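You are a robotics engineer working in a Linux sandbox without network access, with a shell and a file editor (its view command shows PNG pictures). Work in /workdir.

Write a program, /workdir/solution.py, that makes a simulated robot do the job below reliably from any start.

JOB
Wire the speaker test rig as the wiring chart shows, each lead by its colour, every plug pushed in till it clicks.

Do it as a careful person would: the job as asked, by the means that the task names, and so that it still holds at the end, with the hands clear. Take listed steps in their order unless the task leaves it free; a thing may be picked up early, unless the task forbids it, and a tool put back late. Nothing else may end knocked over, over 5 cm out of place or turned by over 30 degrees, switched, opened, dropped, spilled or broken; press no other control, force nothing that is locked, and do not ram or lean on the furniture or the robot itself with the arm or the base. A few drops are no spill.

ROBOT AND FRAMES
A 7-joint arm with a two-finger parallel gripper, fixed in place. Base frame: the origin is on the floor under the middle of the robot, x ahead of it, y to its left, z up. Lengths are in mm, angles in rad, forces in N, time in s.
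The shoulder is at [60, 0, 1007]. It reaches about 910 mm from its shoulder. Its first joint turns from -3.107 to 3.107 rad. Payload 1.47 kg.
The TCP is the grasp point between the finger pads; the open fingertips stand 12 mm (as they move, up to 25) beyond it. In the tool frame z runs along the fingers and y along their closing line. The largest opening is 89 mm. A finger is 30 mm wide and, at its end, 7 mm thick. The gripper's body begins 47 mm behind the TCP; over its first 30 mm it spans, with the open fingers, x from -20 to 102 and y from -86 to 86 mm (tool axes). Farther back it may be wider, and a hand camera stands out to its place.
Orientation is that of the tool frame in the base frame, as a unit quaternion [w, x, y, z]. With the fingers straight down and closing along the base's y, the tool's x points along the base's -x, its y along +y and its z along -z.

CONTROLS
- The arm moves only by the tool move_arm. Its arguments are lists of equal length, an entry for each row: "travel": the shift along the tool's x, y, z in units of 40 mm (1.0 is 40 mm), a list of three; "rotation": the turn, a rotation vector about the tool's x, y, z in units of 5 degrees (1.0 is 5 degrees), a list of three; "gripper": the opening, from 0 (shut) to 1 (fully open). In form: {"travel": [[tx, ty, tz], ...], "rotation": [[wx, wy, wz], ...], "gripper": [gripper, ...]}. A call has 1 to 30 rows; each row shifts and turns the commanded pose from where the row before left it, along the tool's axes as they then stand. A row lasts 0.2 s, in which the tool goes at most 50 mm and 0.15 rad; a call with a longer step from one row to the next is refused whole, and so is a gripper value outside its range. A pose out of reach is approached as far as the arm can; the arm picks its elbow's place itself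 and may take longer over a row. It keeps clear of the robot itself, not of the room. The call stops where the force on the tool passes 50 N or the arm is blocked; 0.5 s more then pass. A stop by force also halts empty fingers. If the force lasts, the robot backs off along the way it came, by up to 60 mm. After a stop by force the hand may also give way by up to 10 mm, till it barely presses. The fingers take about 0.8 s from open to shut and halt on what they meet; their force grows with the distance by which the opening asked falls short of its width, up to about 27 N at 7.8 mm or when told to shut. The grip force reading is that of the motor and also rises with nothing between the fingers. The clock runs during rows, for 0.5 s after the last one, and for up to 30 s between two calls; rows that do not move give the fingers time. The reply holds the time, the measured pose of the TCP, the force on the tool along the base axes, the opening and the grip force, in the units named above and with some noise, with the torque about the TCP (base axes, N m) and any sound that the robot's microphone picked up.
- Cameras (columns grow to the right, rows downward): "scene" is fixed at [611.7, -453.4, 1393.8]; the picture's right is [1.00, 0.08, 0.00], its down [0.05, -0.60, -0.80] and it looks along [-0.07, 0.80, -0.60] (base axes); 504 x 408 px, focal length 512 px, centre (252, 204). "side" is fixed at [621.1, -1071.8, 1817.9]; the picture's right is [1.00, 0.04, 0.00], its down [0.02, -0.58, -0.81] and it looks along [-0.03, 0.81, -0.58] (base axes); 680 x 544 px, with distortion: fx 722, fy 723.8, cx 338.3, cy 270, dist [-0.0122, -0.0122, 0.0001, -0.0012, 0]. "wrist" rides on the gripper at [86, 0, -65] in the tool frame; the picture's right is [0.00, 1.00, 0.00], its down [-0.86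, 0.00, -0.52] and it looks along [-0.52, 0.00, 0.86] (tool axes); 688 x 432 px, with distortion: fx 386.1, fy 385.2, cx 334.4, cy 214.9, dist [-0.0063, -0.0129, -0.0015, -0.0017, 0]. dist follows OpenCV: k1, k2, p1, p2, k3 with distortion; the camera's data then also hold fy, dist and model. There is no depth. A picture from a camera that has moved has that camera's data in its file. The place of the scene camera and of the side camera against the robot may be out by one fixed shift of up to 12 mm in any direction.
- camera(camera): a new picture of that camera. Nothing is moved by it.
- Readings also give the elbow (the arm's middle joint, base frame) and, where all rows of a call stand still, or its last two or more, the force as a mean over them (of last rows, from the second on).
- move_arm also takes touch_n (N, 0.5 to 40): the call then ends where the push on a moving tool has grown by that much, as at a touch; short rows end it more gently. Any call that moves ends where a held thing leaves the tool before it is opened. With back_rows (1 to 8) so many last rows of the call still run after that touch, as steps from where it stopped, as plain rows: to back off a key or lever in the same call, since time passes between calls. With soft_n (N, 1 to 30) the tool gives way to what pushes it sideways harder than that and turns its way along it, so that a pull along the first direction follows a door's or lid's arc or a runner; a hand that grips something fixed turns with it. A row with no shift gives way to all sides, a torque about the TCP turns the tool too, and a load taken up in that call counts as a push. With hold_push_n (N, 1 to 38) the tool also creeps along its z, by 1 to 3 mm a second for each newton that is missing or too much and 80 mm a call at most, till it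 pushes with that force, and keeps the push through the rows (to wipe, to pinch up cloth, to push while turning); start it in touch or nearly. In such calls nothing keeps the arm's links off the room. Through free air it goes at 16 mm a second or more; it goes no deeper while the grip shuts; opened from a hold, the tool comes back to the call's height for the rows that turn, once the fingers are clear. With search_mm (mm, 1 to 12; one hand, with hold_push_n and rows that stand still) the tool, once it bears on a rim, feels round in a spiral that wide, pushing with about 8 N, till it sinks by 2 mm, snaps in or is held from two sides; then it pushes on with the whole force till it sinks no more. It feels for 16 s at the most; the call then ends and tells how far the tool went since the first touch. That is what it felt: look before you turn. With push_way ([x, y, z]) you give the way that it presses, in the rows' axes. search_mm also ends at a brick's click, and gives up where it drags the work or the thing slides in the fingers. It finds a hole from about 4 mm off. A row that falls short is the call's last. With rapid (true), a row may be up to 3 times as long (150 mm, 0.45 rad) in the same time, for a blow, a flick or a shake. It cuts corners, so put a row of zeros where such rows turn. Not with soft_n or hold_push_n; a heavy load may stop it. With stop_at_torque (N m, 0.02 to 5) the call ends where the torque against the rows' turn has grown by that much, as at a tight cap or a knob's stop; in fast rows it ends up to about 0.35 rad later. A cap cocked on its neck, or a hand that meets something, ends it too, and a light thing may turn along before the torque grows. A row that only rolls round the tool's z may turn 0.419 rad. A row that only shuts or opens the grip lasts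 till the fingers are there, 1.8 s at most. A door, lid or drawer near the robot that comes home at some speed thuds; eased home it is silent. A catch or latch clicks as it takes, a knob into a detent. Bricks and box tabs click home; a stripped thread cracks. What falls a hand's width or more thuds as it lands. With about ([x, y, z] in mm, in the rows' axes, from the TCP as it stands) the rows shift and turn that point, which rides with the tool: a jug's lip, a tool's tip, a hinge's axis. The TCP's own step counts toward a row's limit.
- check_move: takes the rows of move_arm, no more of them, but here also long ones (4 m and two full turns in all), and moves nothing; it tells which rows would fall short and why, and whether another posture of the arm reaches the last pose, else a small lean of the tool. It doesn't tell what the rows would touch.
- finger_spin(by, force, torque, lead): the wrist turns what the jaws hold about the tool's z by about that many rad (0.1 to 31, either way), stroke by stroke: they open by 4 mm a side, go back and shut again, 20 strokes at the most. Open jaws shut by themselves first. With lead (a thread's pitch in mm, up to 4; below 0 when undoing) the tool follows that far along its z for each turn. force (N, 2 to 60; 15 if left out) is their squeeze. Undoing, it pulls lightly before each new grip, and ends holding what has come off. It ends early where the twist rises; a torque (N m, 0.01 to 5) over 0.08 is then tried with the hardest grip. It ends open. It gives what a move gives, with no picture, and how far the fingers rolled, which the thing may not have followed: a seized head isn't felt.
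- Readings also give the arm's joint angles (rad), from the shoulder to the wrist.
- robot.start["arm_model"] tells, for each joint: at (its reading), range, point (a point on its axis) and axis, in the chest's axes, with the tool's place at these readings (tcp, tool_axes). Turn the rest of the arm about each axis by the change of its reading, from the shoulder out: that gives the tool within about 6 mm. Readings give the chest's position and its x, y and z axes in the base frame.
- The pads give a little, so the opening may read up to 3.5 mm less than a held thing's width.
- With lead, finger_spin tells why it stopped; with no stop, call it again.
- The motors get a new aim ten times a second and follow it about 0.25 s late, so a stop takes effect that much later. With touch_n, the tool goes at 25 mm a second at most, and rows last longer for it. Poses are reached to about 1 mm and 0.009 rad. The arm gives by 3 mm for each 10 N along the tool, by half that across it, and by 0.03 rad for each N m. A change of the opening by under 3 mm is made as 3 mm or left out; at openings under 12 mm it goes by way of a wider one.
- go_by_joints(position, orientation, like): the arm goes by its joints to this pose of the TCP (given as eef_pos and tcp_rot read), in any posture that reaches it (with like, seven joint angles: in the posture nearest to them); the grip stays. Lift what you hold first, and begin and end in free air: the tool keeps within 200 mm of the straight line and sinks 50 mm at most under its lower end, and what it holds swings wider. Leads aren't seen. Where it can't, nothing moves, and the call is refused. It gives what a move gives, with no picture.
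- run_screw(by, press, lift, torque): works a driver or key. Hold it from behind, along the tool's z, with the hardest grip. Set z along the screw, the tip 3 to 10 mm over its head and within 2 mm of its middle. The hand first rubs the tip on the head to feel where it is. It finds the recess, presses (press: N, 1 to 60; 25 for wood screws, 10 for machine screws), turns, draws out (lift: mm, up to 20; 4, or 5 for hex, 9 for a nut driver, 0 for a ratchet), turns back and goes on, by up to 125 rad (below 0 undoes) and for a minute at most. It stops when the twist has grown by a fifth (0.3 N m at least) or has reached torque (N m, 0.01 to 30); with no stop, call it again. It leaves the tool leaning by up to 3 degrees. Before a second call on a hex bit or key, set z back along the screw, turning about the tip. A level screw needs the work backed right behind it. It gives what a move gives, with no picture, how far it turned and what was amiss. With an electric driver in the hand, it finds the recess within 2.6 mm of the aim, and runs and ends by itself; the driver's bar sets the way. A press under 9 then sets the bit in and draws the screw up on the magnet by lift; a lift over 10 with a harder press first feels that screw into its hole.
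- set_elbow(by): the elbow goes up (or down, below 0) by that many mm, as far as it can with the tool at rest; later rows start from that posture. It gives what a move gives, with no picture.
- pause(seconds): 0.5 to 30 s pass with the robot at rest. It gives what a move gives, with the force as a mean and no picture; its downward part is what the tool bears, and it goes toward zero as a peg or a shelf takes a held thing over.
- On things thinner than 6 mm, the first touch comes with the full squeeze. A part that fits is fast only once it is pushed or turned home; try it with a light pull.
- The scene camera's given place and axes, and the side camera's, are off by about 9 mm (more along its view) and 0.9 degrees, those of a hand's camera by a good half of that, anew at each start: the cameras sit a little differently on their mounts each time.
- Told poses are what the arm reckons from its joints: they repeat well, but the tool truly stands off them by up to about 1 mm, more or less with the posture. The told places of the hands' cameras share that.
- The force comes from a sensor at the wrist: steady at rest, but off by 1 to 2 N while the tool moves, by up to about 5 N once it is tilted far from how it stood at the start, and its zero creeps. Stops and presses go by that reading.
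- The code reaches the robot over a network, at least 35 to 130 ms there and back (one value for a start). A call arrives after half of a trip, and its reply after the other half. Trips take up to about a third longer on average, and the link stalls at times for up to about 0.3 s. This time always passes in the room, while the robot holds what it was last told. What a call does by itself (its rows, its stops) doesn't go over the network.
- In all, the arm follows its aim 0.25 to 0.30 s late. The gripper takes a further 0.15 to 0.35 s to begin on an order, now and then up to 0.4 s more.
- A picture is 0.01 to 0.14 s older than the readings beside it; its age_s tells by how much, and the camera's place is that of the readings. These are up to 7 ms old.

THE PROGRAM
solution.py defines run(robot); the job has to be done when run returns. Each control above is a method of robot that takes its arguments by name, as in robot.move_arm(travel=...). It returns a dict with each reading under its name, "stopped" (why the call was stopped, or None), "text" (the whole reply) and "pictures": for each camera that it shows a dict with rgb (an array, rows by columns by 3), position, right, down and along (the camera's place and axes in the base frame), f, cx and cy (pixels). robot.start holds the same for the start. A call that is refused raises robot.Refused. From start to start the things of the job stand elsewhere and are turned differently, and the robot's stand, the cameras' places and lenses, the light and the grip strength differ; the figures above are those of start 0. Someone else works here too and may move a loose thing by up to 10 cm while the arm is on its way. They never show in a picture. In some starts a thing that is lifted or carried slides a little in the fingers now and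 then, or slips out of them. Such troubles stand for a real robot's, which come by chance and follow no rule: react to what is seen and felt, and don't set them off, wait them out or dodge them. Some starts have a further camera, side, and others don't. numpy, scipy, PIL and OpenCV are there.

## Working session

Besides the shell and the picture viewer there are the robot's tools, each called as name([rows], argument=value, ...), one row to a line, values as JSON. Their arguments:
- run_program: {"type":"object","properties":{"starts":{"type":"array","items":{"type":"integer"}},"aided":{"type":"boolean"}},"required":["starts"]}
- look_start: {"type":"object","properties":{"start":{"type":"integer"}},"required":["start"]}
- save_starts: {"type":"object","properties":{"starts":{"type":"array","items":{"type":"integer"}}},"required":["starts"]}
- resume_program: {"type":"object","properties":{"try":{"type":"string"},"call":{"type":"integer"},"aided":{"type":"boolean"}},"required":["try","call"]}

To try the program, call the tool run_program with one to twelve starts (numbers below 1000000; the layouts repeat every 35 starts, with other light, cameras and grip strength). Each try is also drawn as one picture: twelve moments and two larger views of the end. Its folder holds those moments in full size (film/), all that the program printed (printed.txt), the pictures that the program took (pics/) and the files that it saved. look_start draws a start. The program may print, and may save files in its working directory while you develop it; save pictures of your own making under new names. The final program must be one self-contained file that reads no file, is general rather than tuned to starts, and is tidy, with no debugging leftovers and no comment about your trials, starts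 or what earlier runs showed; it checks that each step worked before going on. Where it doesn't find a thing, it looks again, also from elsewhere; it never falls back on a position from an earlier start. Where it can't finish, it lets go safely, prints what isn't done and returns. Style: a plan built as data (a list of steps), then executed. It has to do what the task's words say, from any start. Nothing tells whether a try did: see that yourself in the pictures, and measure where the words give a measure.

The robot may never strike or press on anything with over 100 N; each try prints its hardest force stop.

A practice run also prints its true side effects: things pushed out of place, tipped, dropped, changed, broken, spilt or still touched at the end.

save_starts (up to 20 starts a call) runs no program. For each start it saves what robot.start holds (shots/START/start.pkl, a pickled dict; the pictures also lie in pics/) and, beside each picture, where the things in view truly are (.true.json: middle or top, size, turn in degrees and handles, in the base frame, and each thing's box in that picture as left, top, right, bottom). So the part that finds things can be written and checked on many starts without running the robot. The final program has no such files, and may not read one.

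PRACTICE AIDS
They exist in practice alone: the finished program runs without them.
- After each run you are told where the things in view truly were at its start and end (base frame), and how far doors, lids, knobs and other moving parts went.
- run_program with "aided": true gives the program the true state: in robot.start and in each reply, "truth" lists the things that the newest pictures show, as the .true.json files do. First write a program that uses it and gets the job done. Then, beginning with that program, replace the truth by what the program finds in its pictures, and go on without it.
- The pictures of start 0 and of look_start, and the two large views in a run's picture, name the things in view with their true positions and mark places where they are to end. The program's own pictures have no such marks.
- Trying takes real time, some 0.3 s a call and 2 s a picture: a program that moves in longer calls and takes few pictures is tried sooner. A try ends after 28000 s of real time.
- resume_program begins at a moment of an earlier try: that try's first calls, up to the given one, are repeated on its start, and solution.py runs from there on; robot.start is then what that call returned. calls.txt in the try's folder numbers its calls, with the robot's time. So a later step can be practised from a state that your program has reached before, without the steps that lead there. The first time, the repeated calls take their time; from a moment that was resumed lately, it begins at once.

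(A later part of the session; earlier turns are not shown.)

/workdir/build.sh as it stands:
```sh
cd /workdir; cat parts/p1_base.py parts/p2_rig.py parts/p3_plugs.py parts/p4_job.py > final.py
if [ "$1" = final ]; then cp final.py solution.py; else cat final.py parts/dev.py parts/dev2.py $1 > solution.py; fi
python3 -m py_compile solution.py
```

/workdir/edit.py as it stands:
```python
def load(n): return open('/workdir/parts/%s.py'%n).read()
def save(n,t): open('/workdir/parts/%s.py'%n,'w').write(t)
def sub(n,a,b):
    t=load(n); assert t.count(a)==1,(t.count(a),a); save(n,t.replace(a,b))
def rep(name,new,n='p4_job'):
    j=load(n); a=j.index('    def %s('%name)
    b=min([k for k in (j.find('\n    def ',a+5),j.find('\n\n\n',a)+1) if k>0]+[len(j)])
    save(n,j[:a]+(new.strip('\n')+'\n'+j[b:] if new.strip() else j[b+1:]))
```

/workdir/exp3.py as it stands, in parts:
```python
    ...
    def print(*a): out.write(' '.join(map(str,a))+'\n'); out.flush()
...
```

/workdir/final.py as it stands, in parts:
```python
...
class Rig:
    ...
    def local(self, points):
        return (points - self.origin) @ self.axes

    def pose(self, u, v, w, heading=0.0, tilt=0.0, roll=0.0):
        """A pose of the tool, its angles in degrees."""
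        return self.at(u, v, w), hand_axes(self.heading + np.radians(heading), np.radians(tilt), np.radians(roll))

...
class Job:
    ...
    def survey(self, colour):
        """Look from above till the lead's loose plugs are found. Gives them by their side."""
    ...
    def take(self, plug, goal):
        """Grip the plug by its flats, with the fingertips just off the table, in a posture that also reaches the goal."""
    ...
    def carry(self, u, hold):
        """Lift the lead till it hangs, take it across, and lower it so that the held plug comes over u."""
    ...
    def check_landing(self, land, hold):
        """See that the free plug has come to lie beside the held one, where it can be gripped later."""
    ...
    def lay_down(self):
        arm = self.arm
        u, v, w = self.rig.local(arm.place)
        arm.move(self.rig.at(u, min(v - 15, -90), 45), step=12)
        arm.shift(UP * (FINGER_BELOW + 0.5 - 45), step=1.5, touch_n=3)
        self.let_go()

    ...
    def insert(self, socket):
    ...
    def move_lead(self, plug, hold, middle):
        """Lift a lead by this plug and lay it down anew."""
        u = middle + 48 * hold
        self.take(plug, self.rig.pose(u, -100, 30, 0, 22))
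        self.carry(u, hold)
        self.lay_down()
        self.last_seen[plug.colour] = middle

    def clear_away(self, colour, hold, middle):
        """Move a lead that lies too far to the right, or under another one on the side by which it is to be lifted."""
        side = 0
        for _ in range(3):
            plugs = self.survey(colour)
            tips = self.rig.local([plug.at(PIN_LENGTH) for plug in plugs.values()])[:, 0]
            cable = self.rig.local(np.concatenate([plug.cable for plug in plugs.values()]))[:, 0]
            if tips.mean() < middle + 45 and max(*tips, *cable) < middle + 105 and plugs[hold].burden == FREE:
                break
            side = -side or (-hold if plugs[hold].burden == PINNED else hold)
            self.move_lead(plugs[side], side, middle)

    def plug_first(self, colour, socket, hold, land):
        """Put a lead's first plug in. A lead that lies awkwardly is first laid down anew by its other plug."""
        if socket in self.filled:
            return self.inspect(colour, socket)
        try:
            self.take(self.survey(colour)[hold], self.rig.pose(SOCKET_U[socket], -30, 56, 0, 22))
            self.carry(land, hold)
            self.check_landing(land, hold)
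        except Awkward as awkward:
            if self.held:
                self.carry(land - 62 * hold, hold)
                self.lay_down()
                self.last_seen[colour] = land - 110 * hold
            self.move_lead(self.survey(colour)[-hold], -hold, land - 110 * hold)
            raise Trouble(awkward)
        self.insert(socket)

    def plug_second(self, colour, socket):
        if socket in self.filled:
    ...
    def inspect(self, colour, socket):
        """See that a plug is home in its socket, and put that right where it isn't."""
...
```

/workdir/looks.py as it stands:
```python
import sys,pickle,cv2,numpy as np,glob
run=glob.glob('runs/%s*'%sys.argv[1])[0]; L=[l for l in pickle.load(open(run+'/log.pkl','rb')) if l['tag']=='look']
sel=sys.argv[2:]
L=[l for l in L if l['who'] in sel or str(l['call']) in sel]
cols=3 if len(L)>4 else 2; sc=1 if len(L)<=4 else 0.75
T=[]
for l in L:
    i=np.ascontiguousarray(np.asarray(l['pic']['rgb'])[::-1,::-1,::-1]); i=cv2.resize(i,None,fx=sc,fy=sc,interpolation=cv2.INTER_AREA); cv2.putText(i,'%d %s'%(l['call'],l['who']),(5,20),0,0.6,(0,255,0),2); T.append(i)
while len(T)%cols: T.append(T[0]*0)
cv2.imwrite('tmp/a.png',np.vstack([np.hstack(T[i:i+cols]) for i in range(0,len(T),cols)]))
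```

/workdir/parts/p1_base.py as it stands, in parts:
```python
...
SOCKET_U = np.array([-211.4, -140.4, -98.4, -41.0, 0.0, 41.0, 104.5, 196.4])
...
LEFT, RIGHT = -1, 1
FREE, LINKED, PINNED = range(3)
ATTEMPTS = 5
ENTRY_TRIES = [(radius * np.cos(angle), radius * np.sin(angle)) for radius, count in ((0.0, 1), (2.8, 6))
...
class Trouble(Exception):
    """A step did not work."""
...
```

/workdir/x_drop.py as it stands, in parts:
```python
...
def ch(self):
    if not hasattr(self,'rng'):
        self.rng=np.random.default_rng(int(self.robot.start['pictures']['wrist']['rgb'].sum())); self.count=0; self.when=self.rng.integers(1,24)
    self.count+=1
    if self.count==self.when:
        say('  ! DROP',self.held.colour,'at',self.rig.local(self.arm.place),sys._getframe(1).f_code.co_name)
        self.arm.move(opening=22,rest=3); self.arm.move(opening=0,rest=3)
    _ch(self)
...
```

run_program(starts=[1085,1086,1087,1088,1090,1093,1094,1095])

```text
start 1085: the program ran to its end; ended at 677 s after 447 calls; force stops 0; side effects: none; picture: runs/026_start1085/film.png
truly, at the start (base frame, mm): white lead middle [621.0, 112.0, 743.0]; white plug middle [663.0, 197.0, 747.0], turned -43.0 degrees; white plug middle [703.0, 161.0, 747.0], turned -43.0 degrees; yellow lead middle [462.0, 245.0, 743.0]; yellow plug middle [495.0, 334.0, 747.0], turned -37.0 degrees; yellow plug middle [538.0, 301.0, 747.0], turned -37.0 degrees; blue lead middle [708.0, 15.0, 743.0]; blue plug middle [721.0, 109.0, 747.0], turned -25.0 degrees; blue plug middle [771.0, 86.0, 747.0], turned -25.0 degrees; red lead middle [514.0, 177.0, 743.0]; red plug middle [569.0, 255.0, 747.0], turned -52.0 degrees; red plug middle [602.0, 212.0, 747.0], turned -52.0 degrees
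truly, at the end (base frame, mm): white lead middle [476.0, 348.0, 757.0]; white plug middle [511.0, 436.0, 774.0], turned -45.0 degrees; white plug middle [562.0, 386.0, 774.0], turned -45.0 degrees; yellow lead middle [550.0, 273.0, 758.0]; yellow plug middle [592.0, 357.0, 774.0], turned -45.0 degrees; yellow plug middle [632.0, 315.0, 774.0], turned -45.0 degrees; blue lead middle [637.0, 189.0, 756.0]; blue plug middle [661.0, 286.0, 774.0], turned -45.0 degrees; blue plug middle [736.0, 213.0, 774.0], turned -45.0 degrees; red lead middle [687.0, 145.0, 760.0]; red plug middle [690.0, 257.0, 774.0], turned -45.0 degrees; red plug middle [801.0, 148.0, 774.0], turned -45.0 degrees; wiring chart middle [874.0, 508.0, 873.0], turned -48.0 degrees
plug_first: the red plug slipped out
All eight plugs are in as the chart shows.

start 1086: the program ran to its end; ended at 631 s after 417 calls; force stops 0; side effects: none; picture: runs/026_start1086/film.png
truly, at the start (base frame, mm): white lead middle [557.0, 36.0, 743.0]; white plug middle [627.0, 100.0, 747.0], turned -64.0 degrees; white plug middle [651.0, 51.0, 747.0], turned -64.0 degrees; yellow lead middle [423.0, 186.0, 743.0]; yellow plug middle [474.0, 267.0, 747.0], turned -49.0 degrees; yellow plug middle [509.0, 226.0, 747.0], turned -49.0 degrees; blue lead middle [607.0, -113.0, 743.0]; blue plug middle [650.0, -28.0, 747.0], turned -43.0 degrees; blue plug middle [689.0, -65.0, 747.0], turned -43.0 degrees; red lead middle [463.0, 87.0, 743.0]; red plug middle [531.0, 154.0, 747.0], turned -62.0 degrees; red plug middle [556.0, 106.0, 747.0], turned -62.0 degrees
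truly, at the end (base frame, mm): white lead middle [441.0, 243.0, 757.0]; white plug middle [477.0, 331.0, 774.0], turned -45.0 degrees; white plug middle [527.0, 280.0, 774.0], turned -45.0 degrees; yellow lead middle [515.0, 166.0, 757.0]; yellow plug middle [556.0, 250.0, 774.0], turned -45.0 degrees; yellow plug middle [597.0, 209.0, 774.0], turned -45.0 degrees; blue lead middle [602.0, 83.0, 756.0]; blue plug middle [627.0, 181.0, 774.0], turned -45.0 degrees; blue plug middle [700.0, 107.0, 774.0], turned -45.0 degrees; red lead middle [651.0, 40.0, 761.0]; red plug middle [655.0, 152.0, 774.0], turned -45.0 degrees; red plug middle [765.0, 42.0, 774.0], turned -45.0 degrees; wiring chart middle [799.0, 395.0, 873.0], turned -40.0 degrees
plug_second: the blue plug slipped out
All eight plugs are in as the chart shows.

start 1087: the program ran to its end; ended at 689 s after 434 calls; force stops 0; side effects: none; picture: runs/026_start1087/film.png
truly, at the start (base frame, mm): white lead middle [589.0, 76.0, 743.0]; white plug middle [623.0, 165.0, 747.0], turned -37.0 degrees; white plug middle [666.0, 132.0, 747.0], turned -37.0 degrees; yellow lead middle [408.0, 219.0, 743.0]; yellow plug middle [441.0, 309.0, 747.0], turned -37.0 degrees; yellow plug middle [484.0, 276.0, 747.0], turned -37.0 degrees; blue lead middle [632.0, -5.0, 743.0]; blue plug middle [671.0, 81.0, 747.0], turned -40.0 degrees; blue plug middle [712.0, 46.0, 747.0], turned -40.0 degrees; red lead middle [502.0, 193.0, 743.0]; red plug middle [565.0, 265.0, 747.0], turned -58.0 degrees; red plug middle [594.0, 219.0, 747.0], turned -58.0 degrees
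truly, at the end (base frame, mm): white lead middle [440.0, 313.0, 757.0]; white plug middle [476.0, 400.0, 774.0], turned -45.0 degrees; white plug middle [526.0, 350.0, 774.0], turned -45.0 degrees; yellow lead middle [516.0, 238.0, 757.0]; yellow plug middle [557.0, 321.0, 774.0], turned -45.0 degrees; yellow plug middle [598.0, 281.0, 774.0], turned -45.0 degrees; blue lead middle [602.0, 154.0, 756.0]; blue plug middle [626.0, 252.0, 774.0], turned -45.0 degrees; blue plug middle [700.0, 178.0, 774.0], turned -45.0 degrees; red lead middle [651.0, 111.0, 760.0]; red plug middle [655.0, 222.0, 774.0], turned -45.0 degrees; red plug middle [765.0, 113.0, 774.0], turned -45.0 degrees
plug_first: the red plug slipped out
All eight plugs are in as the chart shows.

start 1088: the program ran to its end; ended at 1420 s after 878 calls; force stops 0; side effects: none; picture: runs/026_start1088/film.png
truly, at the start (base frame, mm): white lead middle [530.0, -5.0, 743.0]; white plug middle [577.0, 77.0, 747.0], turned -47.0 degrees; white plug middle [614.0, 38.0, 747.0], turned -47.0 degrees; yellow lead middle [378.0, 213.0, 743.0]; yellow plug middle [460.0, 261.0, 747.0], turned -76.0 degrees; yellow plug middle [473.0, 209.0, 747.0], turned -76.0 degrees; blue lead middle [634.0, -45.0, 743.0]; blue plug middle [702.0, 20.0, 747.0], turned -63.0 degrees; blue plug middle [727.0, -28.0, 747.0], turned -63.0 degrees; red lead middle [522.0, 103.0, 743.0]; red plug middle [566.0, 188.0, 747.0], turned -44.0 degrees; red plug middle [605.0, 150.0, 747.0], turned -44.0 degrees
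truly, at the end (base frame, mm): white lead middle [451.0, 241.0, 778.0]; white plug middle [477.0, 330.0, 774.0], turned 135.0 degrees; white plug middle [527.0, 280.0, 774.0], turned -45.0 degrees; yellow lead middle [518.0, 167.0, 755.0]; yellow plug middle [557.0, 250.0, 774.0], turned -45.0 degrees; yellow plug middle [597.0, 210.0, 774.0], turned -45.0 degrees; blue lead middle [602.0, 83.0, 756.0]; blue plug middle [626.0, 180.0, 774.0], turned -45.0 degrees; blue plug middle [700.0, 107.0, 774.0], turned -45.0 degrees; red lead middle [652.0, 39.0, 760.0]; red plug middle [655.0, 151.0, 774.0], turned -45.0 degrees; red plug middle [765.0, 42.0, 774.0], turned -45.0 degrees; wiring chart middle [780.0, 347.0, 873.0], turned -42.0 degrees
clear_away: the white plug slipped out
plug_first: the yellow lead has not unfolded
plug_first: the white lead has not unfolded
plug_first: the white lead has not unfolded
plug_first: the white plug is out of reach
plug_first: the white plug is out of reach
plug_first: the white plug is out of reach
plug_second: the white plug is out of reach
inspect: the white plug is out of reach
inspect: the white plug is out of reach
All eight plugs are in as the chart shows.

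start 1090: the program ran to its end; ended at 610 s after 418 calls; force stops 0; side effects: none; picture: runs/026_start1090/film.png
truly, at the start (base frame, mm): white lead middle [566.0, 138.0, 743.0]; white plug middle [640.0, 198.0, 747.0], turned -68.0 degrees; white plug middle [661.0, 148.0, 747.0], turned -68.0 degrees; yellow lead middle [398.0, 316.0, 743.0]; yellow plug middle [470.0, 382.0, 747.0], turned -61.0 degrees; yellow plug middle [486.0, 336.0, 747.0], turned -60.0 degrees; blue lead middle [635.0, 17.0, 743.0]; blue plug middle [701.0, 84.0, 747.0], turned -61.0 degrees; blue plug middle [727.0, 37.0, 747.0], turned -61.0 degrees; red lead middle [494.0, 261.0, 743.0]; red plug middle [555.0, 333.0, 747.0], turned -57.0 degrees; red plug middle [585.0, 288.0, 747.0], turned -56.0 degrees
truly, at the end (base frame, mm): white lead middle [476.0, 348.0, 757.0]; white plug middle [511.0, 436.0, 774.0], turned -45.0 degrees; white plug middle [561.0, 385.0, 774.0], turned -45.0 degrees; yellow lead middle [550.0, 273.0, 757.0]; yellow plug middle [592.0, 357.0, 774.0], turned -45.0 degrees; yellow plug middle [632.0, 315.0, 774.0], turned -45.0 degrees; blue lead middle [637.0, 189.0, 756.0]; blue plug middle [662.0, 287.0, 774.0], turned -45.0 degrees; blue plug middle [735.0, 212.0, 774.0], turned -45.0 degrees; red lead middle [686.0, 145.0, 761.0]; red plug middle [690.0, 257.0, 774.0], turned -45.0 degrees; red plug middle [801.0, 148.0, 774.0], turned -45.0 degrees
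plug_second: the blue plug slipped out
All eight plugs are in as the chart shows.

start 1093: the program ran to its end; ended at 640 s after 431 calls; force stops 0; side effects: none; picture: runs/026_start1093/film.png
truly, at the start (base frame, mm): white lead middle [458.0, 146.0, 743.0]; white plug middle [523.0, 215.0, 747.0], turned -60.0 degrees; white plug middle [550.0, 168.0, 747.0], turned -60.0 degrees; yellow lead middle [285.0, 206.0, 743.0]; yellow plug middle [322.0, 293.0, 747.0], turned -39.0 degrees; yellow plug middle [363.0, 260.0, 747.0], turned -39.0 degrees; blue lead middle [529.0, 85.0, 743.0]; blue plug middle [608.0, 138.0, 747.0], turned -73.0 degrees; blue plug middle [624.0, 86.0, 747.0], turned -73.0 degrees; red lead middle [402.0, 238.0, 743.0]; red plug middle [452.0, 322.0, 747.0], turned -54.0 degrees; red plug middle [484.0, 278.0, 747.0], turned -54.0 degrees
truly, at the end (base frame, mm): white lead middle [334.0, 349.0, 757.0]; white plug middle [371.0, 436.0, 774.0], turned -45.0 degrees; white plug middle [420.0, 385.0, 774.0], turned -45.0 degrees; yellow lead middle [409.0, 273.0, 758.0]; yellow plug middle [451.0, 357.0, 774.0], turned -45.0 degrees; yellow plug middle [491.0, 316.0, 774.0], turned -45.0 degrees; blue lead middle [496.0, 190.0, 755.0]; blue plug middle [520.0, 286.0, 774.0], turned -45.0 degrees; blue plug middle [594.0, 213.0, 774.0], turned -45.0 degrees; red lead middle [548.0, 143.0, 760.0]; red plug middle [549.0, 258.0, 774.0], turned -45.0 degrees; red plug middle [659.0, 148.0, 774.0], turned -46.0 degrees
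plug_first: the red plug slipped out
All eight plugs are in as the chart shows.

start 1094: the program ran to its end; ended at 685 s after 443 calls; force stops 0; side effects: none; picture: runs/026_start1094/film.png
truly, at the start (base frame, mm): white lead middle [563.0, -27.0, 743.0]; white plug middle [619.0, 51.0, 747.0], turned -51.0 degrees; white plug middle [650.0, 8.0, 747.0], turned -52.0 degrees; yellow lead middle [458.0, 96.0, 743.0]; yellow plug middle [488.0, 187.0, 747.0], turned -35.0 degrees; yellow plug middle [532.0, 156.0, 747.0], turned -35.0 degrees; blue lead middle [664.0, -146.0, 743.0]; blue plug middle [703.0, -60.0, 747.0], turned -41.0 degrees; blue plug middle [744.0, -96.0, 747.0], turned -41.0 degrees; red lead middle [502.0, 26.0, 743.0]; red plug middle [549.0, 109.0, 747.0], turned -45.0 degrees; red plug middle [586.0, 70.0, 747.0], turned -47.0 degrees
truly, at the end (base frame, mm): white lead middle [442.0, 171.0, 756.0]; white plug middle [476.0, 259.0, 774.0], turned -45.0 degrees; white plug middle [526.0, 209.0, 774.0], turned -45.0 degrees; yellow lead middle [516.0, 96.0, 757.0]; yellow plug middle [557.0, 180.0, 774.0], turned -45.0 degrees; yellow plug middle [597.0, 139.0, 774.0], turned -45.0 degrees; blue lead middle [602.0, 13.0, 756.0]; blue plug middle [627.0, 110.0, 774.0], turned -45.0 degrees; blue plug middle [700.0, 36.0, 774.0], turned -45.0 degrees; red lead middle [651.0, -31.0, 761.0]; red plug middle [655.0, 81.0, 774.0], turned -45.0 degrees; red plug middle [765.0, -29.0, 774.0], turned -45.0 degrees
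plug_first: the red plug slipped out
All eight plugs are in as the chart shows.

start 1095: the program ran to its end; ended at 761 s after 482 calls; force stops 0; side effects: none; picture: runs/026_start1095/film.png
truly, at the start (base frame, mm): white lead middle [415.0, 95.0, 743.0]; white plug middle [480.0, 164.0, 747.0], turned -60.0 degrees; white plug middle [507.0, 117.0, 747.0], turned -60.0 degrees; yellow lead middle [260.0, 206.0, 743.0]; yellow plug middle [275.0, 301.0, 747.0], turned -24.0 degrees; yellow plug middle [322.0, 277.0, 747.0], turned -26.0 degrees; blue lead middle [556.0, 2.0, 743.0]; blue plug middle [562.0, 97.0, 747.0], turned -20.0 degrees; blue plug middle [612.0, 78.0, 747.0], turned -20.0 degrees; red lead middle [326.0, 154.0, 743.0]; red plug middle [391.0, 224.0, 747.0], turned -57.0 degrees; red plug middle [401.0, 196.0, 747.0], turned -42.0 degrees
truly, at the end (base frame, mm): white lead middle [299.0, 314.0, 757.0]; white plug middle [335.0, 401.0, 774.0], turned -45.0 degrees; white plug middle [386.0, 351.0, 774.0], turned -45.0 degrees; yellow lead middle [373.0, 238.0, 758.0]; yellow plug middle [415.0, 321.0, 774.0], turned -45.0 degrees; yellow plug middle [456.0, 281.0, 774.0], turned -45.0 degrees; blue lead middle [460.0, 156.0, 756.0]; blue plug middle [485.0, 252.0, 774.0], turned -45.0 degrees; blue plug middle [559.0, 178.0, 774.0], turned -45.0 degrees; red lead middle [509.0, 111.0, 761.0]; red plug middle [514.0, 223.0, 774.0], turned -45.0 degrees; red plug middle [623.0, 112.0, 774.0], turned -45.0 degrees
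plug_first: the red plug slipped out
All eight plugs are in as the chart shows.
```

```bash
cd /workdir && grep -h DROP runs/026*/log.txt; grep -vE 'held tip|pushed True|TROUBLE in plug_' runs/026_start1088/log.txt | cut -c1-150 | sed -n '2,140p' | sed 's/ | true//; s/ p0)/)/g'
```

```text
  ! DROP red at [ 40.5 -62.5  57.2] enter
  ! DROP blue at [104.7 -80.9  51.6] line_up
  ! DROP red at [ 40.8 -63.3  55.9] enter
  ! DROP white at [-307.   -42.7  316.9] carry
  ! DROP blue at [105.2 -63.   56.7] enter
  ! DROP red at [ 40.6 -83.3  53.8] line_up
  ! DROP red at [ 41.5 -62.6  56.5] enter
  ! DROP red at [ 41.2 -63.6  57.2] enter
clear_away white 1 -295 call 31 t 33.0
  found (38,-108,7 h-1)0.96 n17 (92,-109,7 h-2)1.00 n17
move_lead 1 -295 call 34 t 36.6
  took at [  91.7 -136.7   28.6] 14.1 28.2 side 1
  ! DROP white at [-307.   -42.7  316.9] carry
   ! ch call 51 [-307.1  -42.8  316.6]   thud
  TROUBLE in move_lead the white plug slipped out
  TROUBLE in clear_away the white plug slipped out
recover call 52 t 74.4
clear_away white 1 -295 call 54 t 77.1
  found (-312,-68,7 h31)1.00 n24 (-323,-112,7 h84)0.98 n20
clear_away red -1 -30 call 67 t 92.3
  found (-48,-38,7 h1)0.84 n28 (7,-38,7 h-1)0.87 n28
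plug_first blue 4 -1 -30 call 69 t 94.7
  found (169,-61,7 h-19)0.96 n28 (220,-77,7 h-19)1.00 n28
  took at [160.2 -86.9  28.7] 14.1 27.8 side 1
  landed (68,-95,7 h-46)0.94
plug_second blue 6 call 110 t 166.2
  found (90,-71,7 h-36)1.00 n28 (90,-71,7 h-36)1.00 n28
  took at [ 74.3 -93.4  28.4] 14.1 27.6 side 1
plug_first red 5 -1 70 call 142 t 214.0
  found (-46,-39,7 h1)0.95 n28 (8,-37,7 h0)0.94 n28 FREE2
  took at [-46.7 -64.7  28.9] 14.1 27.7 side 1
  landed (169,-96,7 h-42)0.96
plug_second red 7 call 192 t 295.0
  found (166,-91,7 h-53)1.00 n28 (166,-91,7 h-53)1.00 n28
  took at [ 145.  -107.3   28.8] 14.1 28.4 side 1
  pushed False [196.4 -22.1  55.4] gave [-0.7 -0.1] [6, 9, 17, 19, 22, 22, 23, 16, 16, 13]
push_from_behind call 224 t 342.7
plug_first yellow 3 1 -10 call 243 t 373.8
  found (-172,-61,7 h-29)0.98 n28 FREE2 (-126,-89,7 h-31)1.00 n28
  took at [-140.1 -112.    28.4] 14.1 27.4 side -1
  landed (-92,-36,7 h11)0.89
  TROUBLE in check_landing the yellow lead has not unfolded
  found (-186,-76,7 h30)1.00 n28 (-72,-66,7 h1)1.00 n28
move_lead -1 -120 call 296 t 469.0
  took at [-171.   -97.4   29.6] 14.1 27.8 side 1
recover call 327 t 529.9
plug_first yellow 3 1 -10 call 329 t 532.0
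  found (-167,-65,7 h-7)0.97 n28 (-73,-81,7 h-27)1.00 n28
  took at [ -85.1 -104.7   28.6] 14.1 27.8 side 1
  landed (-84,-86,7 h10)1.00
plug_second yellow 2 call 371 t 602.9
  found (-110,-61,7 h14)0.93 n28 (-110,-61,7 h14)0.93 n28
  took at [-104.6  -84.5   28.8] 14.1 28.0 side 1
plug_first white 1 1 -110 call 406 t 653.5
  found (-312,-68,7 h32)1.00 n25 (-323,-111,7 h84)0.90 n21
  ! combed True [-295.2 -113.4   29.5] [0.4 0.2 0.9]
  took at [-295.3 -113.4   29.5] 14.1 27.6 side 1
  landed
  TROUBLE in check_landing the white lead has not unfolded
  found (-82,-139,7 h-127)0.96 n6 (-174,-69,7 h-16)1.00 n19
move_lead -1 -220 call 454 t 742.4
  took at [-104.2 -125.7   30.5] 14.1 27.7 side -1
recover call 487 t 804.7
plug_first white 1 1 -110 call 489 t 806.8
  found (-277,-65,7 h10)0.96 n23 (-200,-212,7 h163)0.91 n18
  took at [-191.6 -187.1   28.8] 13.6 27.7 side 1
  landed
  TROUBLE in check_landing the white lead has not unfolded
  found (-164,-207,7 h162)0.92 n28 (-181,-51,7 h-33)0.98 n18
move_lead -1 -220 call 541 t 903.2
  took at [-155.6 -182.5   29.7] 14.1 27.7 side 1
recover call 566 t 953.2
plug_first white 1 1 -110 call 568 t 955.3
  found (-284,-75,7 h31)1.00 n19 (-162,-149,7 h-162)0.94 n25
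  TROUBLE in take the white plug is out of reach
  found (-284,-75,7 h31)1.00 n19 (-163,-149,7 h-162)0.97 n26
move_lead -1 -220 call 575 t 963.4
  took at [-269.7  -98.1   28.7] 14.1 27.8 side 1
recover call 601 t 1011.1
plug_first white 1 1 -110 call 603 t 1013.2
  found (-284,-72,7 h31)1.00 n9 (-159,-132,7 h-154)0.94 n24
  TROUBLE in take the white plug is out of reach
  found (-283,-72,7 h31)1.00 n9 (-159,-132,7 h-154)0.93 n24
move_lead -1 -220 call 610 t 1021.2
  took at [-269.1  -95.9   28.7] 13.6 28.1 side 1
recover call 636 t 1069.4
plug_first white 1 1 -110 call 638 t 1071.5
  found (-284,-71,7 h30)1.00 n4 (-158,-123,7 h-148)0.98 n24
  TROUBLE in take the white plug is out of reach
  found (-284,-71,7 h30)1.00 n4 (-158,-123,7 h-148)0.97 n23
move_lead -1 -220 call 644 t 1077.4
  took at [-270.4  -94.5   28.7] 14.1 27.7 side 1
recover call 669 t 1123.0
plug_second white 0 call 671 t 1125.1
  found (-154,-112,7 h-139)0.97 n23 (-283,-72,7 h30)1.00 n5
  TROUBLE in take the white plug is out of reach
recover call 676 t 1131.4
draw_out call 678 t 1133.9
   ! draw_out call 699 [-205.4 -126.7   30. ] stopped in row 4: the force on the tool changed by as much a  
plug_second white 0 call 701 t 1174.9
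  found (-199,-100,7 h-17)1.00 n20 (-199,-100,7 h-17)1.00 n20
  took at [-206.6 -126.    29.3] 14.1 27.6 side -1
inspect 0 white -0.7
inspect 1 white None
inspect 1 white None
inspect 1 white None
plug_second white 1 call 757 t 1247.2
  found (-170,-146,7 h141)0.80 n28 (-170,-146,7 h141)0.80 n28
  TROUBLE in take the white plug is out of reach
recover call 759 t 1248.9
draw_out call 761 t 1251.6
   ! draw_out call 782 [-125.5 -127.7   30.2] stopped in row 4: the force on the tool changed by as much a  
inspect 1 white None
inspect 1 white None
inspect 1 white None
plug_second white 1 call 793 t 1302.3
  found (-129,-121,7 h130)0.96 n4 (-129,-121,7 h130)0.96 n4
  TROUBLE in take the white plug is out of reach
recover call 797 t 1305.8
draw_out call 799 t 1308.4
   ! draw_out call 819 [ -85.9 -136.6   36.6] stopped in row 4: the force on the tool changed by as much a  
inspect 1 white None
inspect 1 white None
inspect 1 white None
plug_second white 1 call 830 t 1355.8
  found (-136,-86,7 h85)0.91 n4 FREE2 (-136,-86,7 h85)0.91 n4 FREE2
  took at [-111.6  -88.7   28.8] 14.1 28.1 side 1
inspect 2 yellow -1.6
inspect 3 yellow -2.0
inspect 4 blue -0.5
inspect 5 red -1.0
inspect 6 blue -1.4
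inspect 7 red -0.8
end; filled {4: 'blue', 6: 'blue', 5: 'red', 7: 'red', 3: 'yellow', 2: 'yellow', 0: 'white', 1: 'white'} calls 879
```

```bash
cd /workdir && python3 - <<'EOF'
import pickle,cv2,numpy as np
L=[l for l in pickle.load(open('runs/026_start1088/log.pkl','rb')) if l['tag']=='look']
print([(l['call'],l['who'][:3]) for l in L if l['who'] in('survey','check_landing') and l['call']>240])
EOF
python3 looks.py 026_start1088 check_landing
```

```text
[(247, 'sur'), (280, 'che'), (296, 'sur'), (333, 'sur'), (353, 'che'), (375, 'sur'), (411, 'sur'), (437, 'che'), (454, 'sur'), (493, 'sur'), (525, 'che'), (541, 'sur'), (573, 'sur'), (575, 'sur'), (608, 'sur'), (610, 'sur'), (642, 'sur'), (644, 'sur'), (676, 'sur'), (705, 'sur'), (707, 'sur'), (709, 'sur'), (711, 'sur'), (713, 'sur'), (715, 'sur'), (717, 'sur'), (759, 'sur'), (795, 'sur'), (797, 'sur'), (832, 'sur')]
```

View /workdir/tmp/a.png

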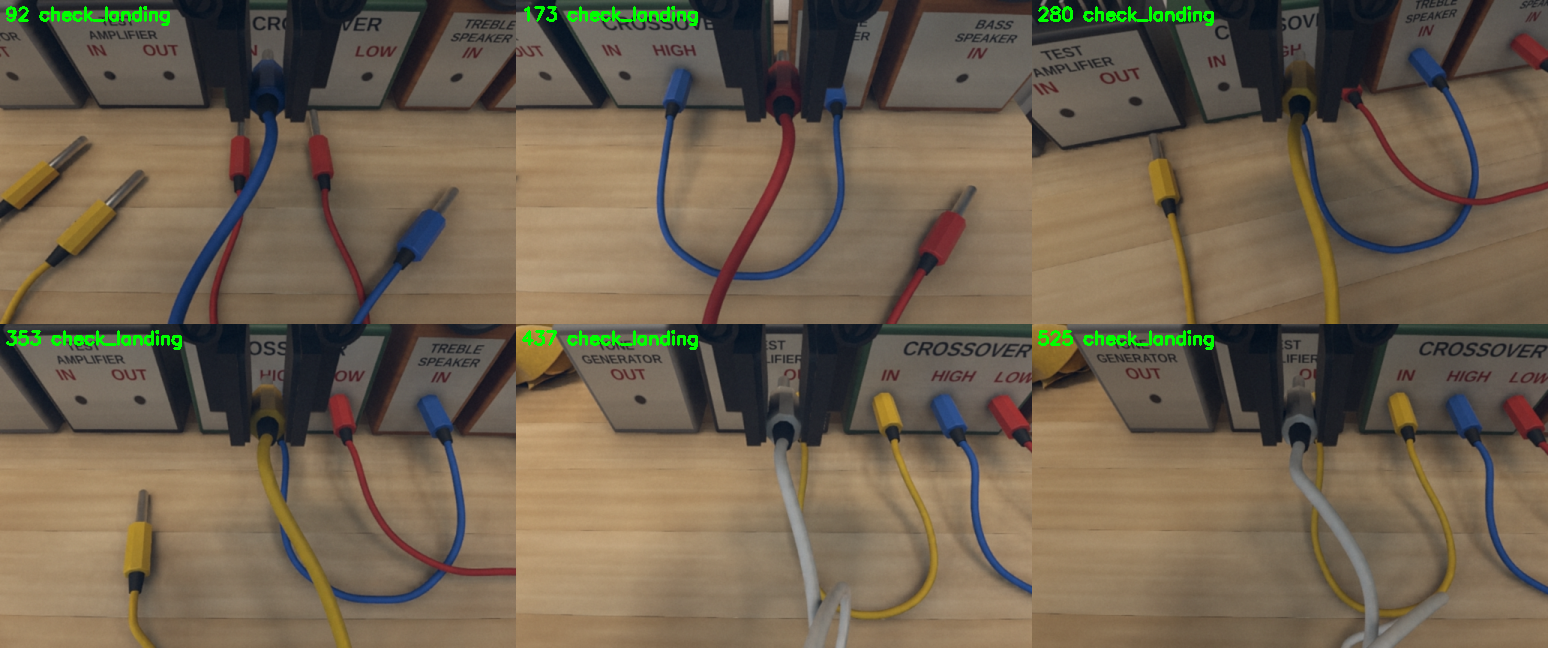

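```bash
cd /workdir && python3 looks.py 026_start1088 411 454 493 541 573 644 705 759 832
```

```text
(no output)
```

View /workdir/tmp/a.png

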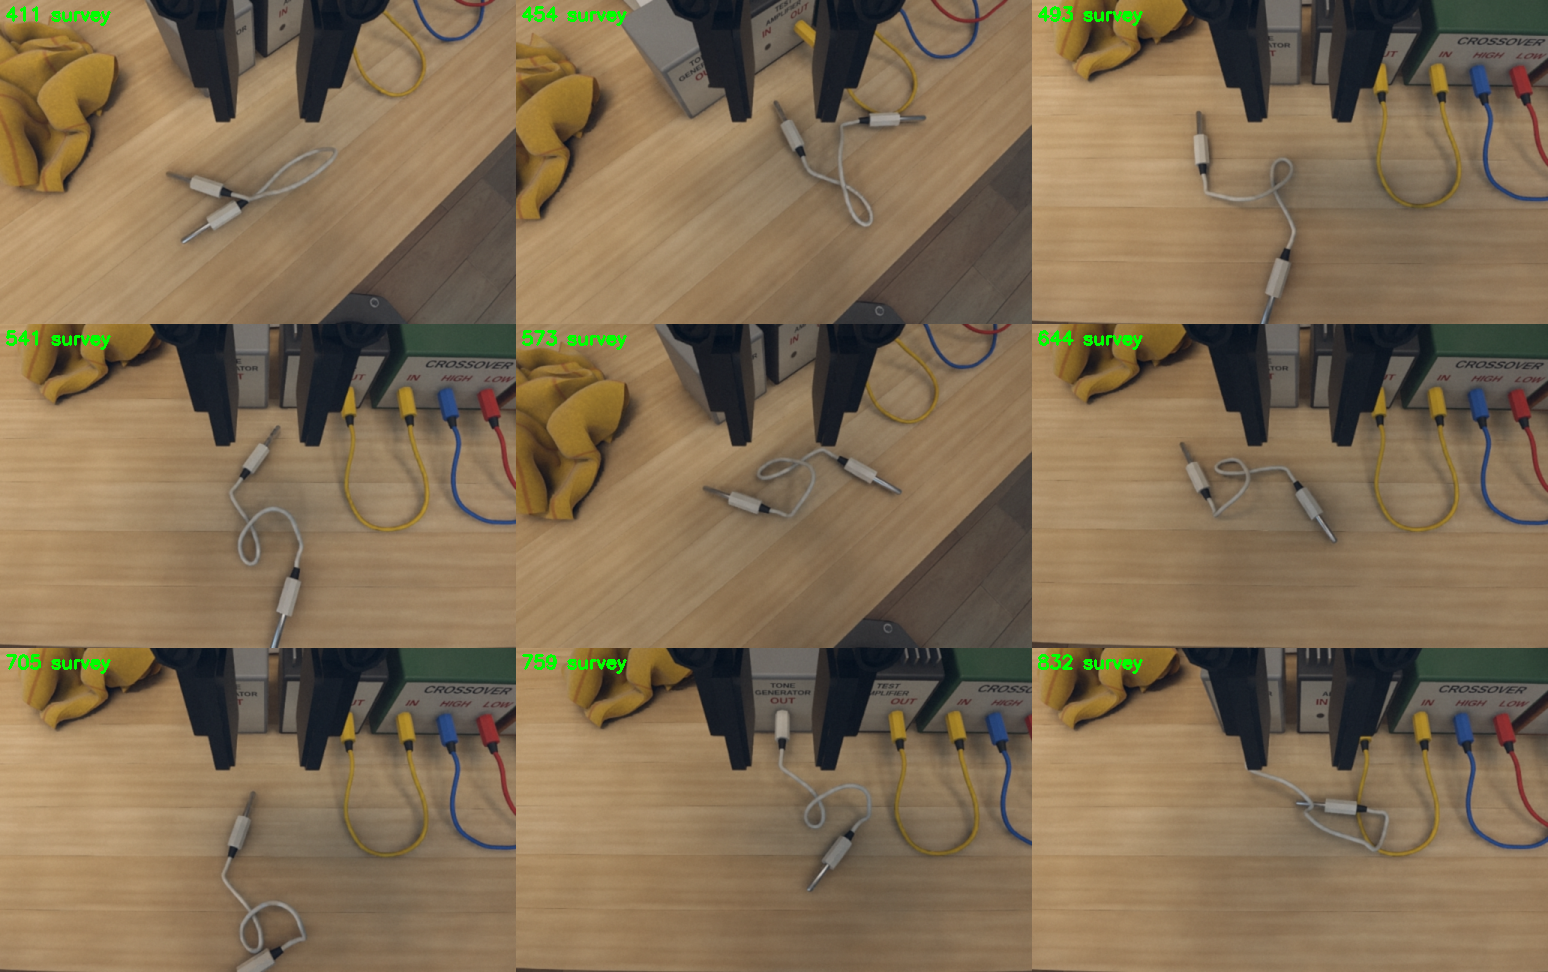

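```bash
cd /workdir && cat > e.py <<'EOF'
from edit import *
sub('p1_base','ATTEMPTS = 5','ATTEMPTS = 8')
rep('plug_first','''
    def plug_first(self, colour, socket, hold, land):
        """Put a lead's first plug in. A lead that lies awkwardly is first laid down anew by its other plug."""
        if socket in self.filled or self.setbacks > 2:
            return self.plug_in(colour, socket)
        try:
            self.take(self.survey(colour)[hold], self.rig.pose(SOCKET_U[socket], -30, 56, 0, 22))
            self.carry(land, hold)
            self.check_landing(land, hold)
        except Awkward as awkward:
            if self.held:
                self.carry(land - 62 * hold, hold)
                self.lay_down()
                self.last_seen[colour] = land - 110 * hold
            self.move_lead(self.survey(colour)[-hold], -hold, land - 110 * hold)
            raise Trouble(awkward) from None
        self.insert(socket)
''')
rep('plug_second','''
    def plug_in(self, colour, socket):
        """Take a loose plug of this colour straight to its socket."""
        if socket in self.filled:
            return self.inspect(colour, socket)
        plug = self.survey(colour)[RIGHT if self.setbacks % 2 else LEFT]
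        self.take(plug, self.rig.pose(SOCKET_U[socket], -30, 56, 0, 22))
        self.insert(socket)
''')
t=load('p4_job').replace('plug_second','plug_in'); save('p4_job',t)
sub('p4_job','''        side = 0
        for _ in range(3):
            plugs = self.survey(colour)''','''        side = 0
        for _ in range(3 - self.setbacks):
            plugs = self.survey(colour)''')
t=open('parts/dev2.py').read().replace('plug_second','plug_in'); open('parts/dev2.py','w').write(t)
t=open('x_drop.py').read().replace("self.rng.integers(1,24)","self.rng.integers(1,13)").replace("    self.count+=1\n    if self.count==self.when:","    high=sys._getframe(1).f_code.co_name=='carry' and self.rig.local(self.arm.place)[2]>200\n    self.count+=high\n    if high and self.count==self.when:"); open('x_drop.py','w').write(t)
EOF
python3 e.py && sh build.sh x_drop.py && cat x_drop.py
```

```text
_ch=Job.check_hold
def ch(self):
    if not hasattr(self,'rng'):
        self.rng=np.random.default_rng(int(self.robot.start['pictures']['wrist']['rgb'].sum())); self.count=0; self.when=self.rng.integers(1,13)
    high=sys._getframe(1).f_code.co_name=='carry' and self.rig.local(self.arm.place)[2]>200
    self.count+=high
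    if high and self.count==self.when:
        say('  ! DROP',self.held.colour,'at',self.rig.local(self.arm.place),sys._getframe(1).f_code.co_name)
        self.arm.move(opening=22,rest=3); self.arm.move(opening=0,rest=3)
    _ch(self)
Job.check_hold=ch
```

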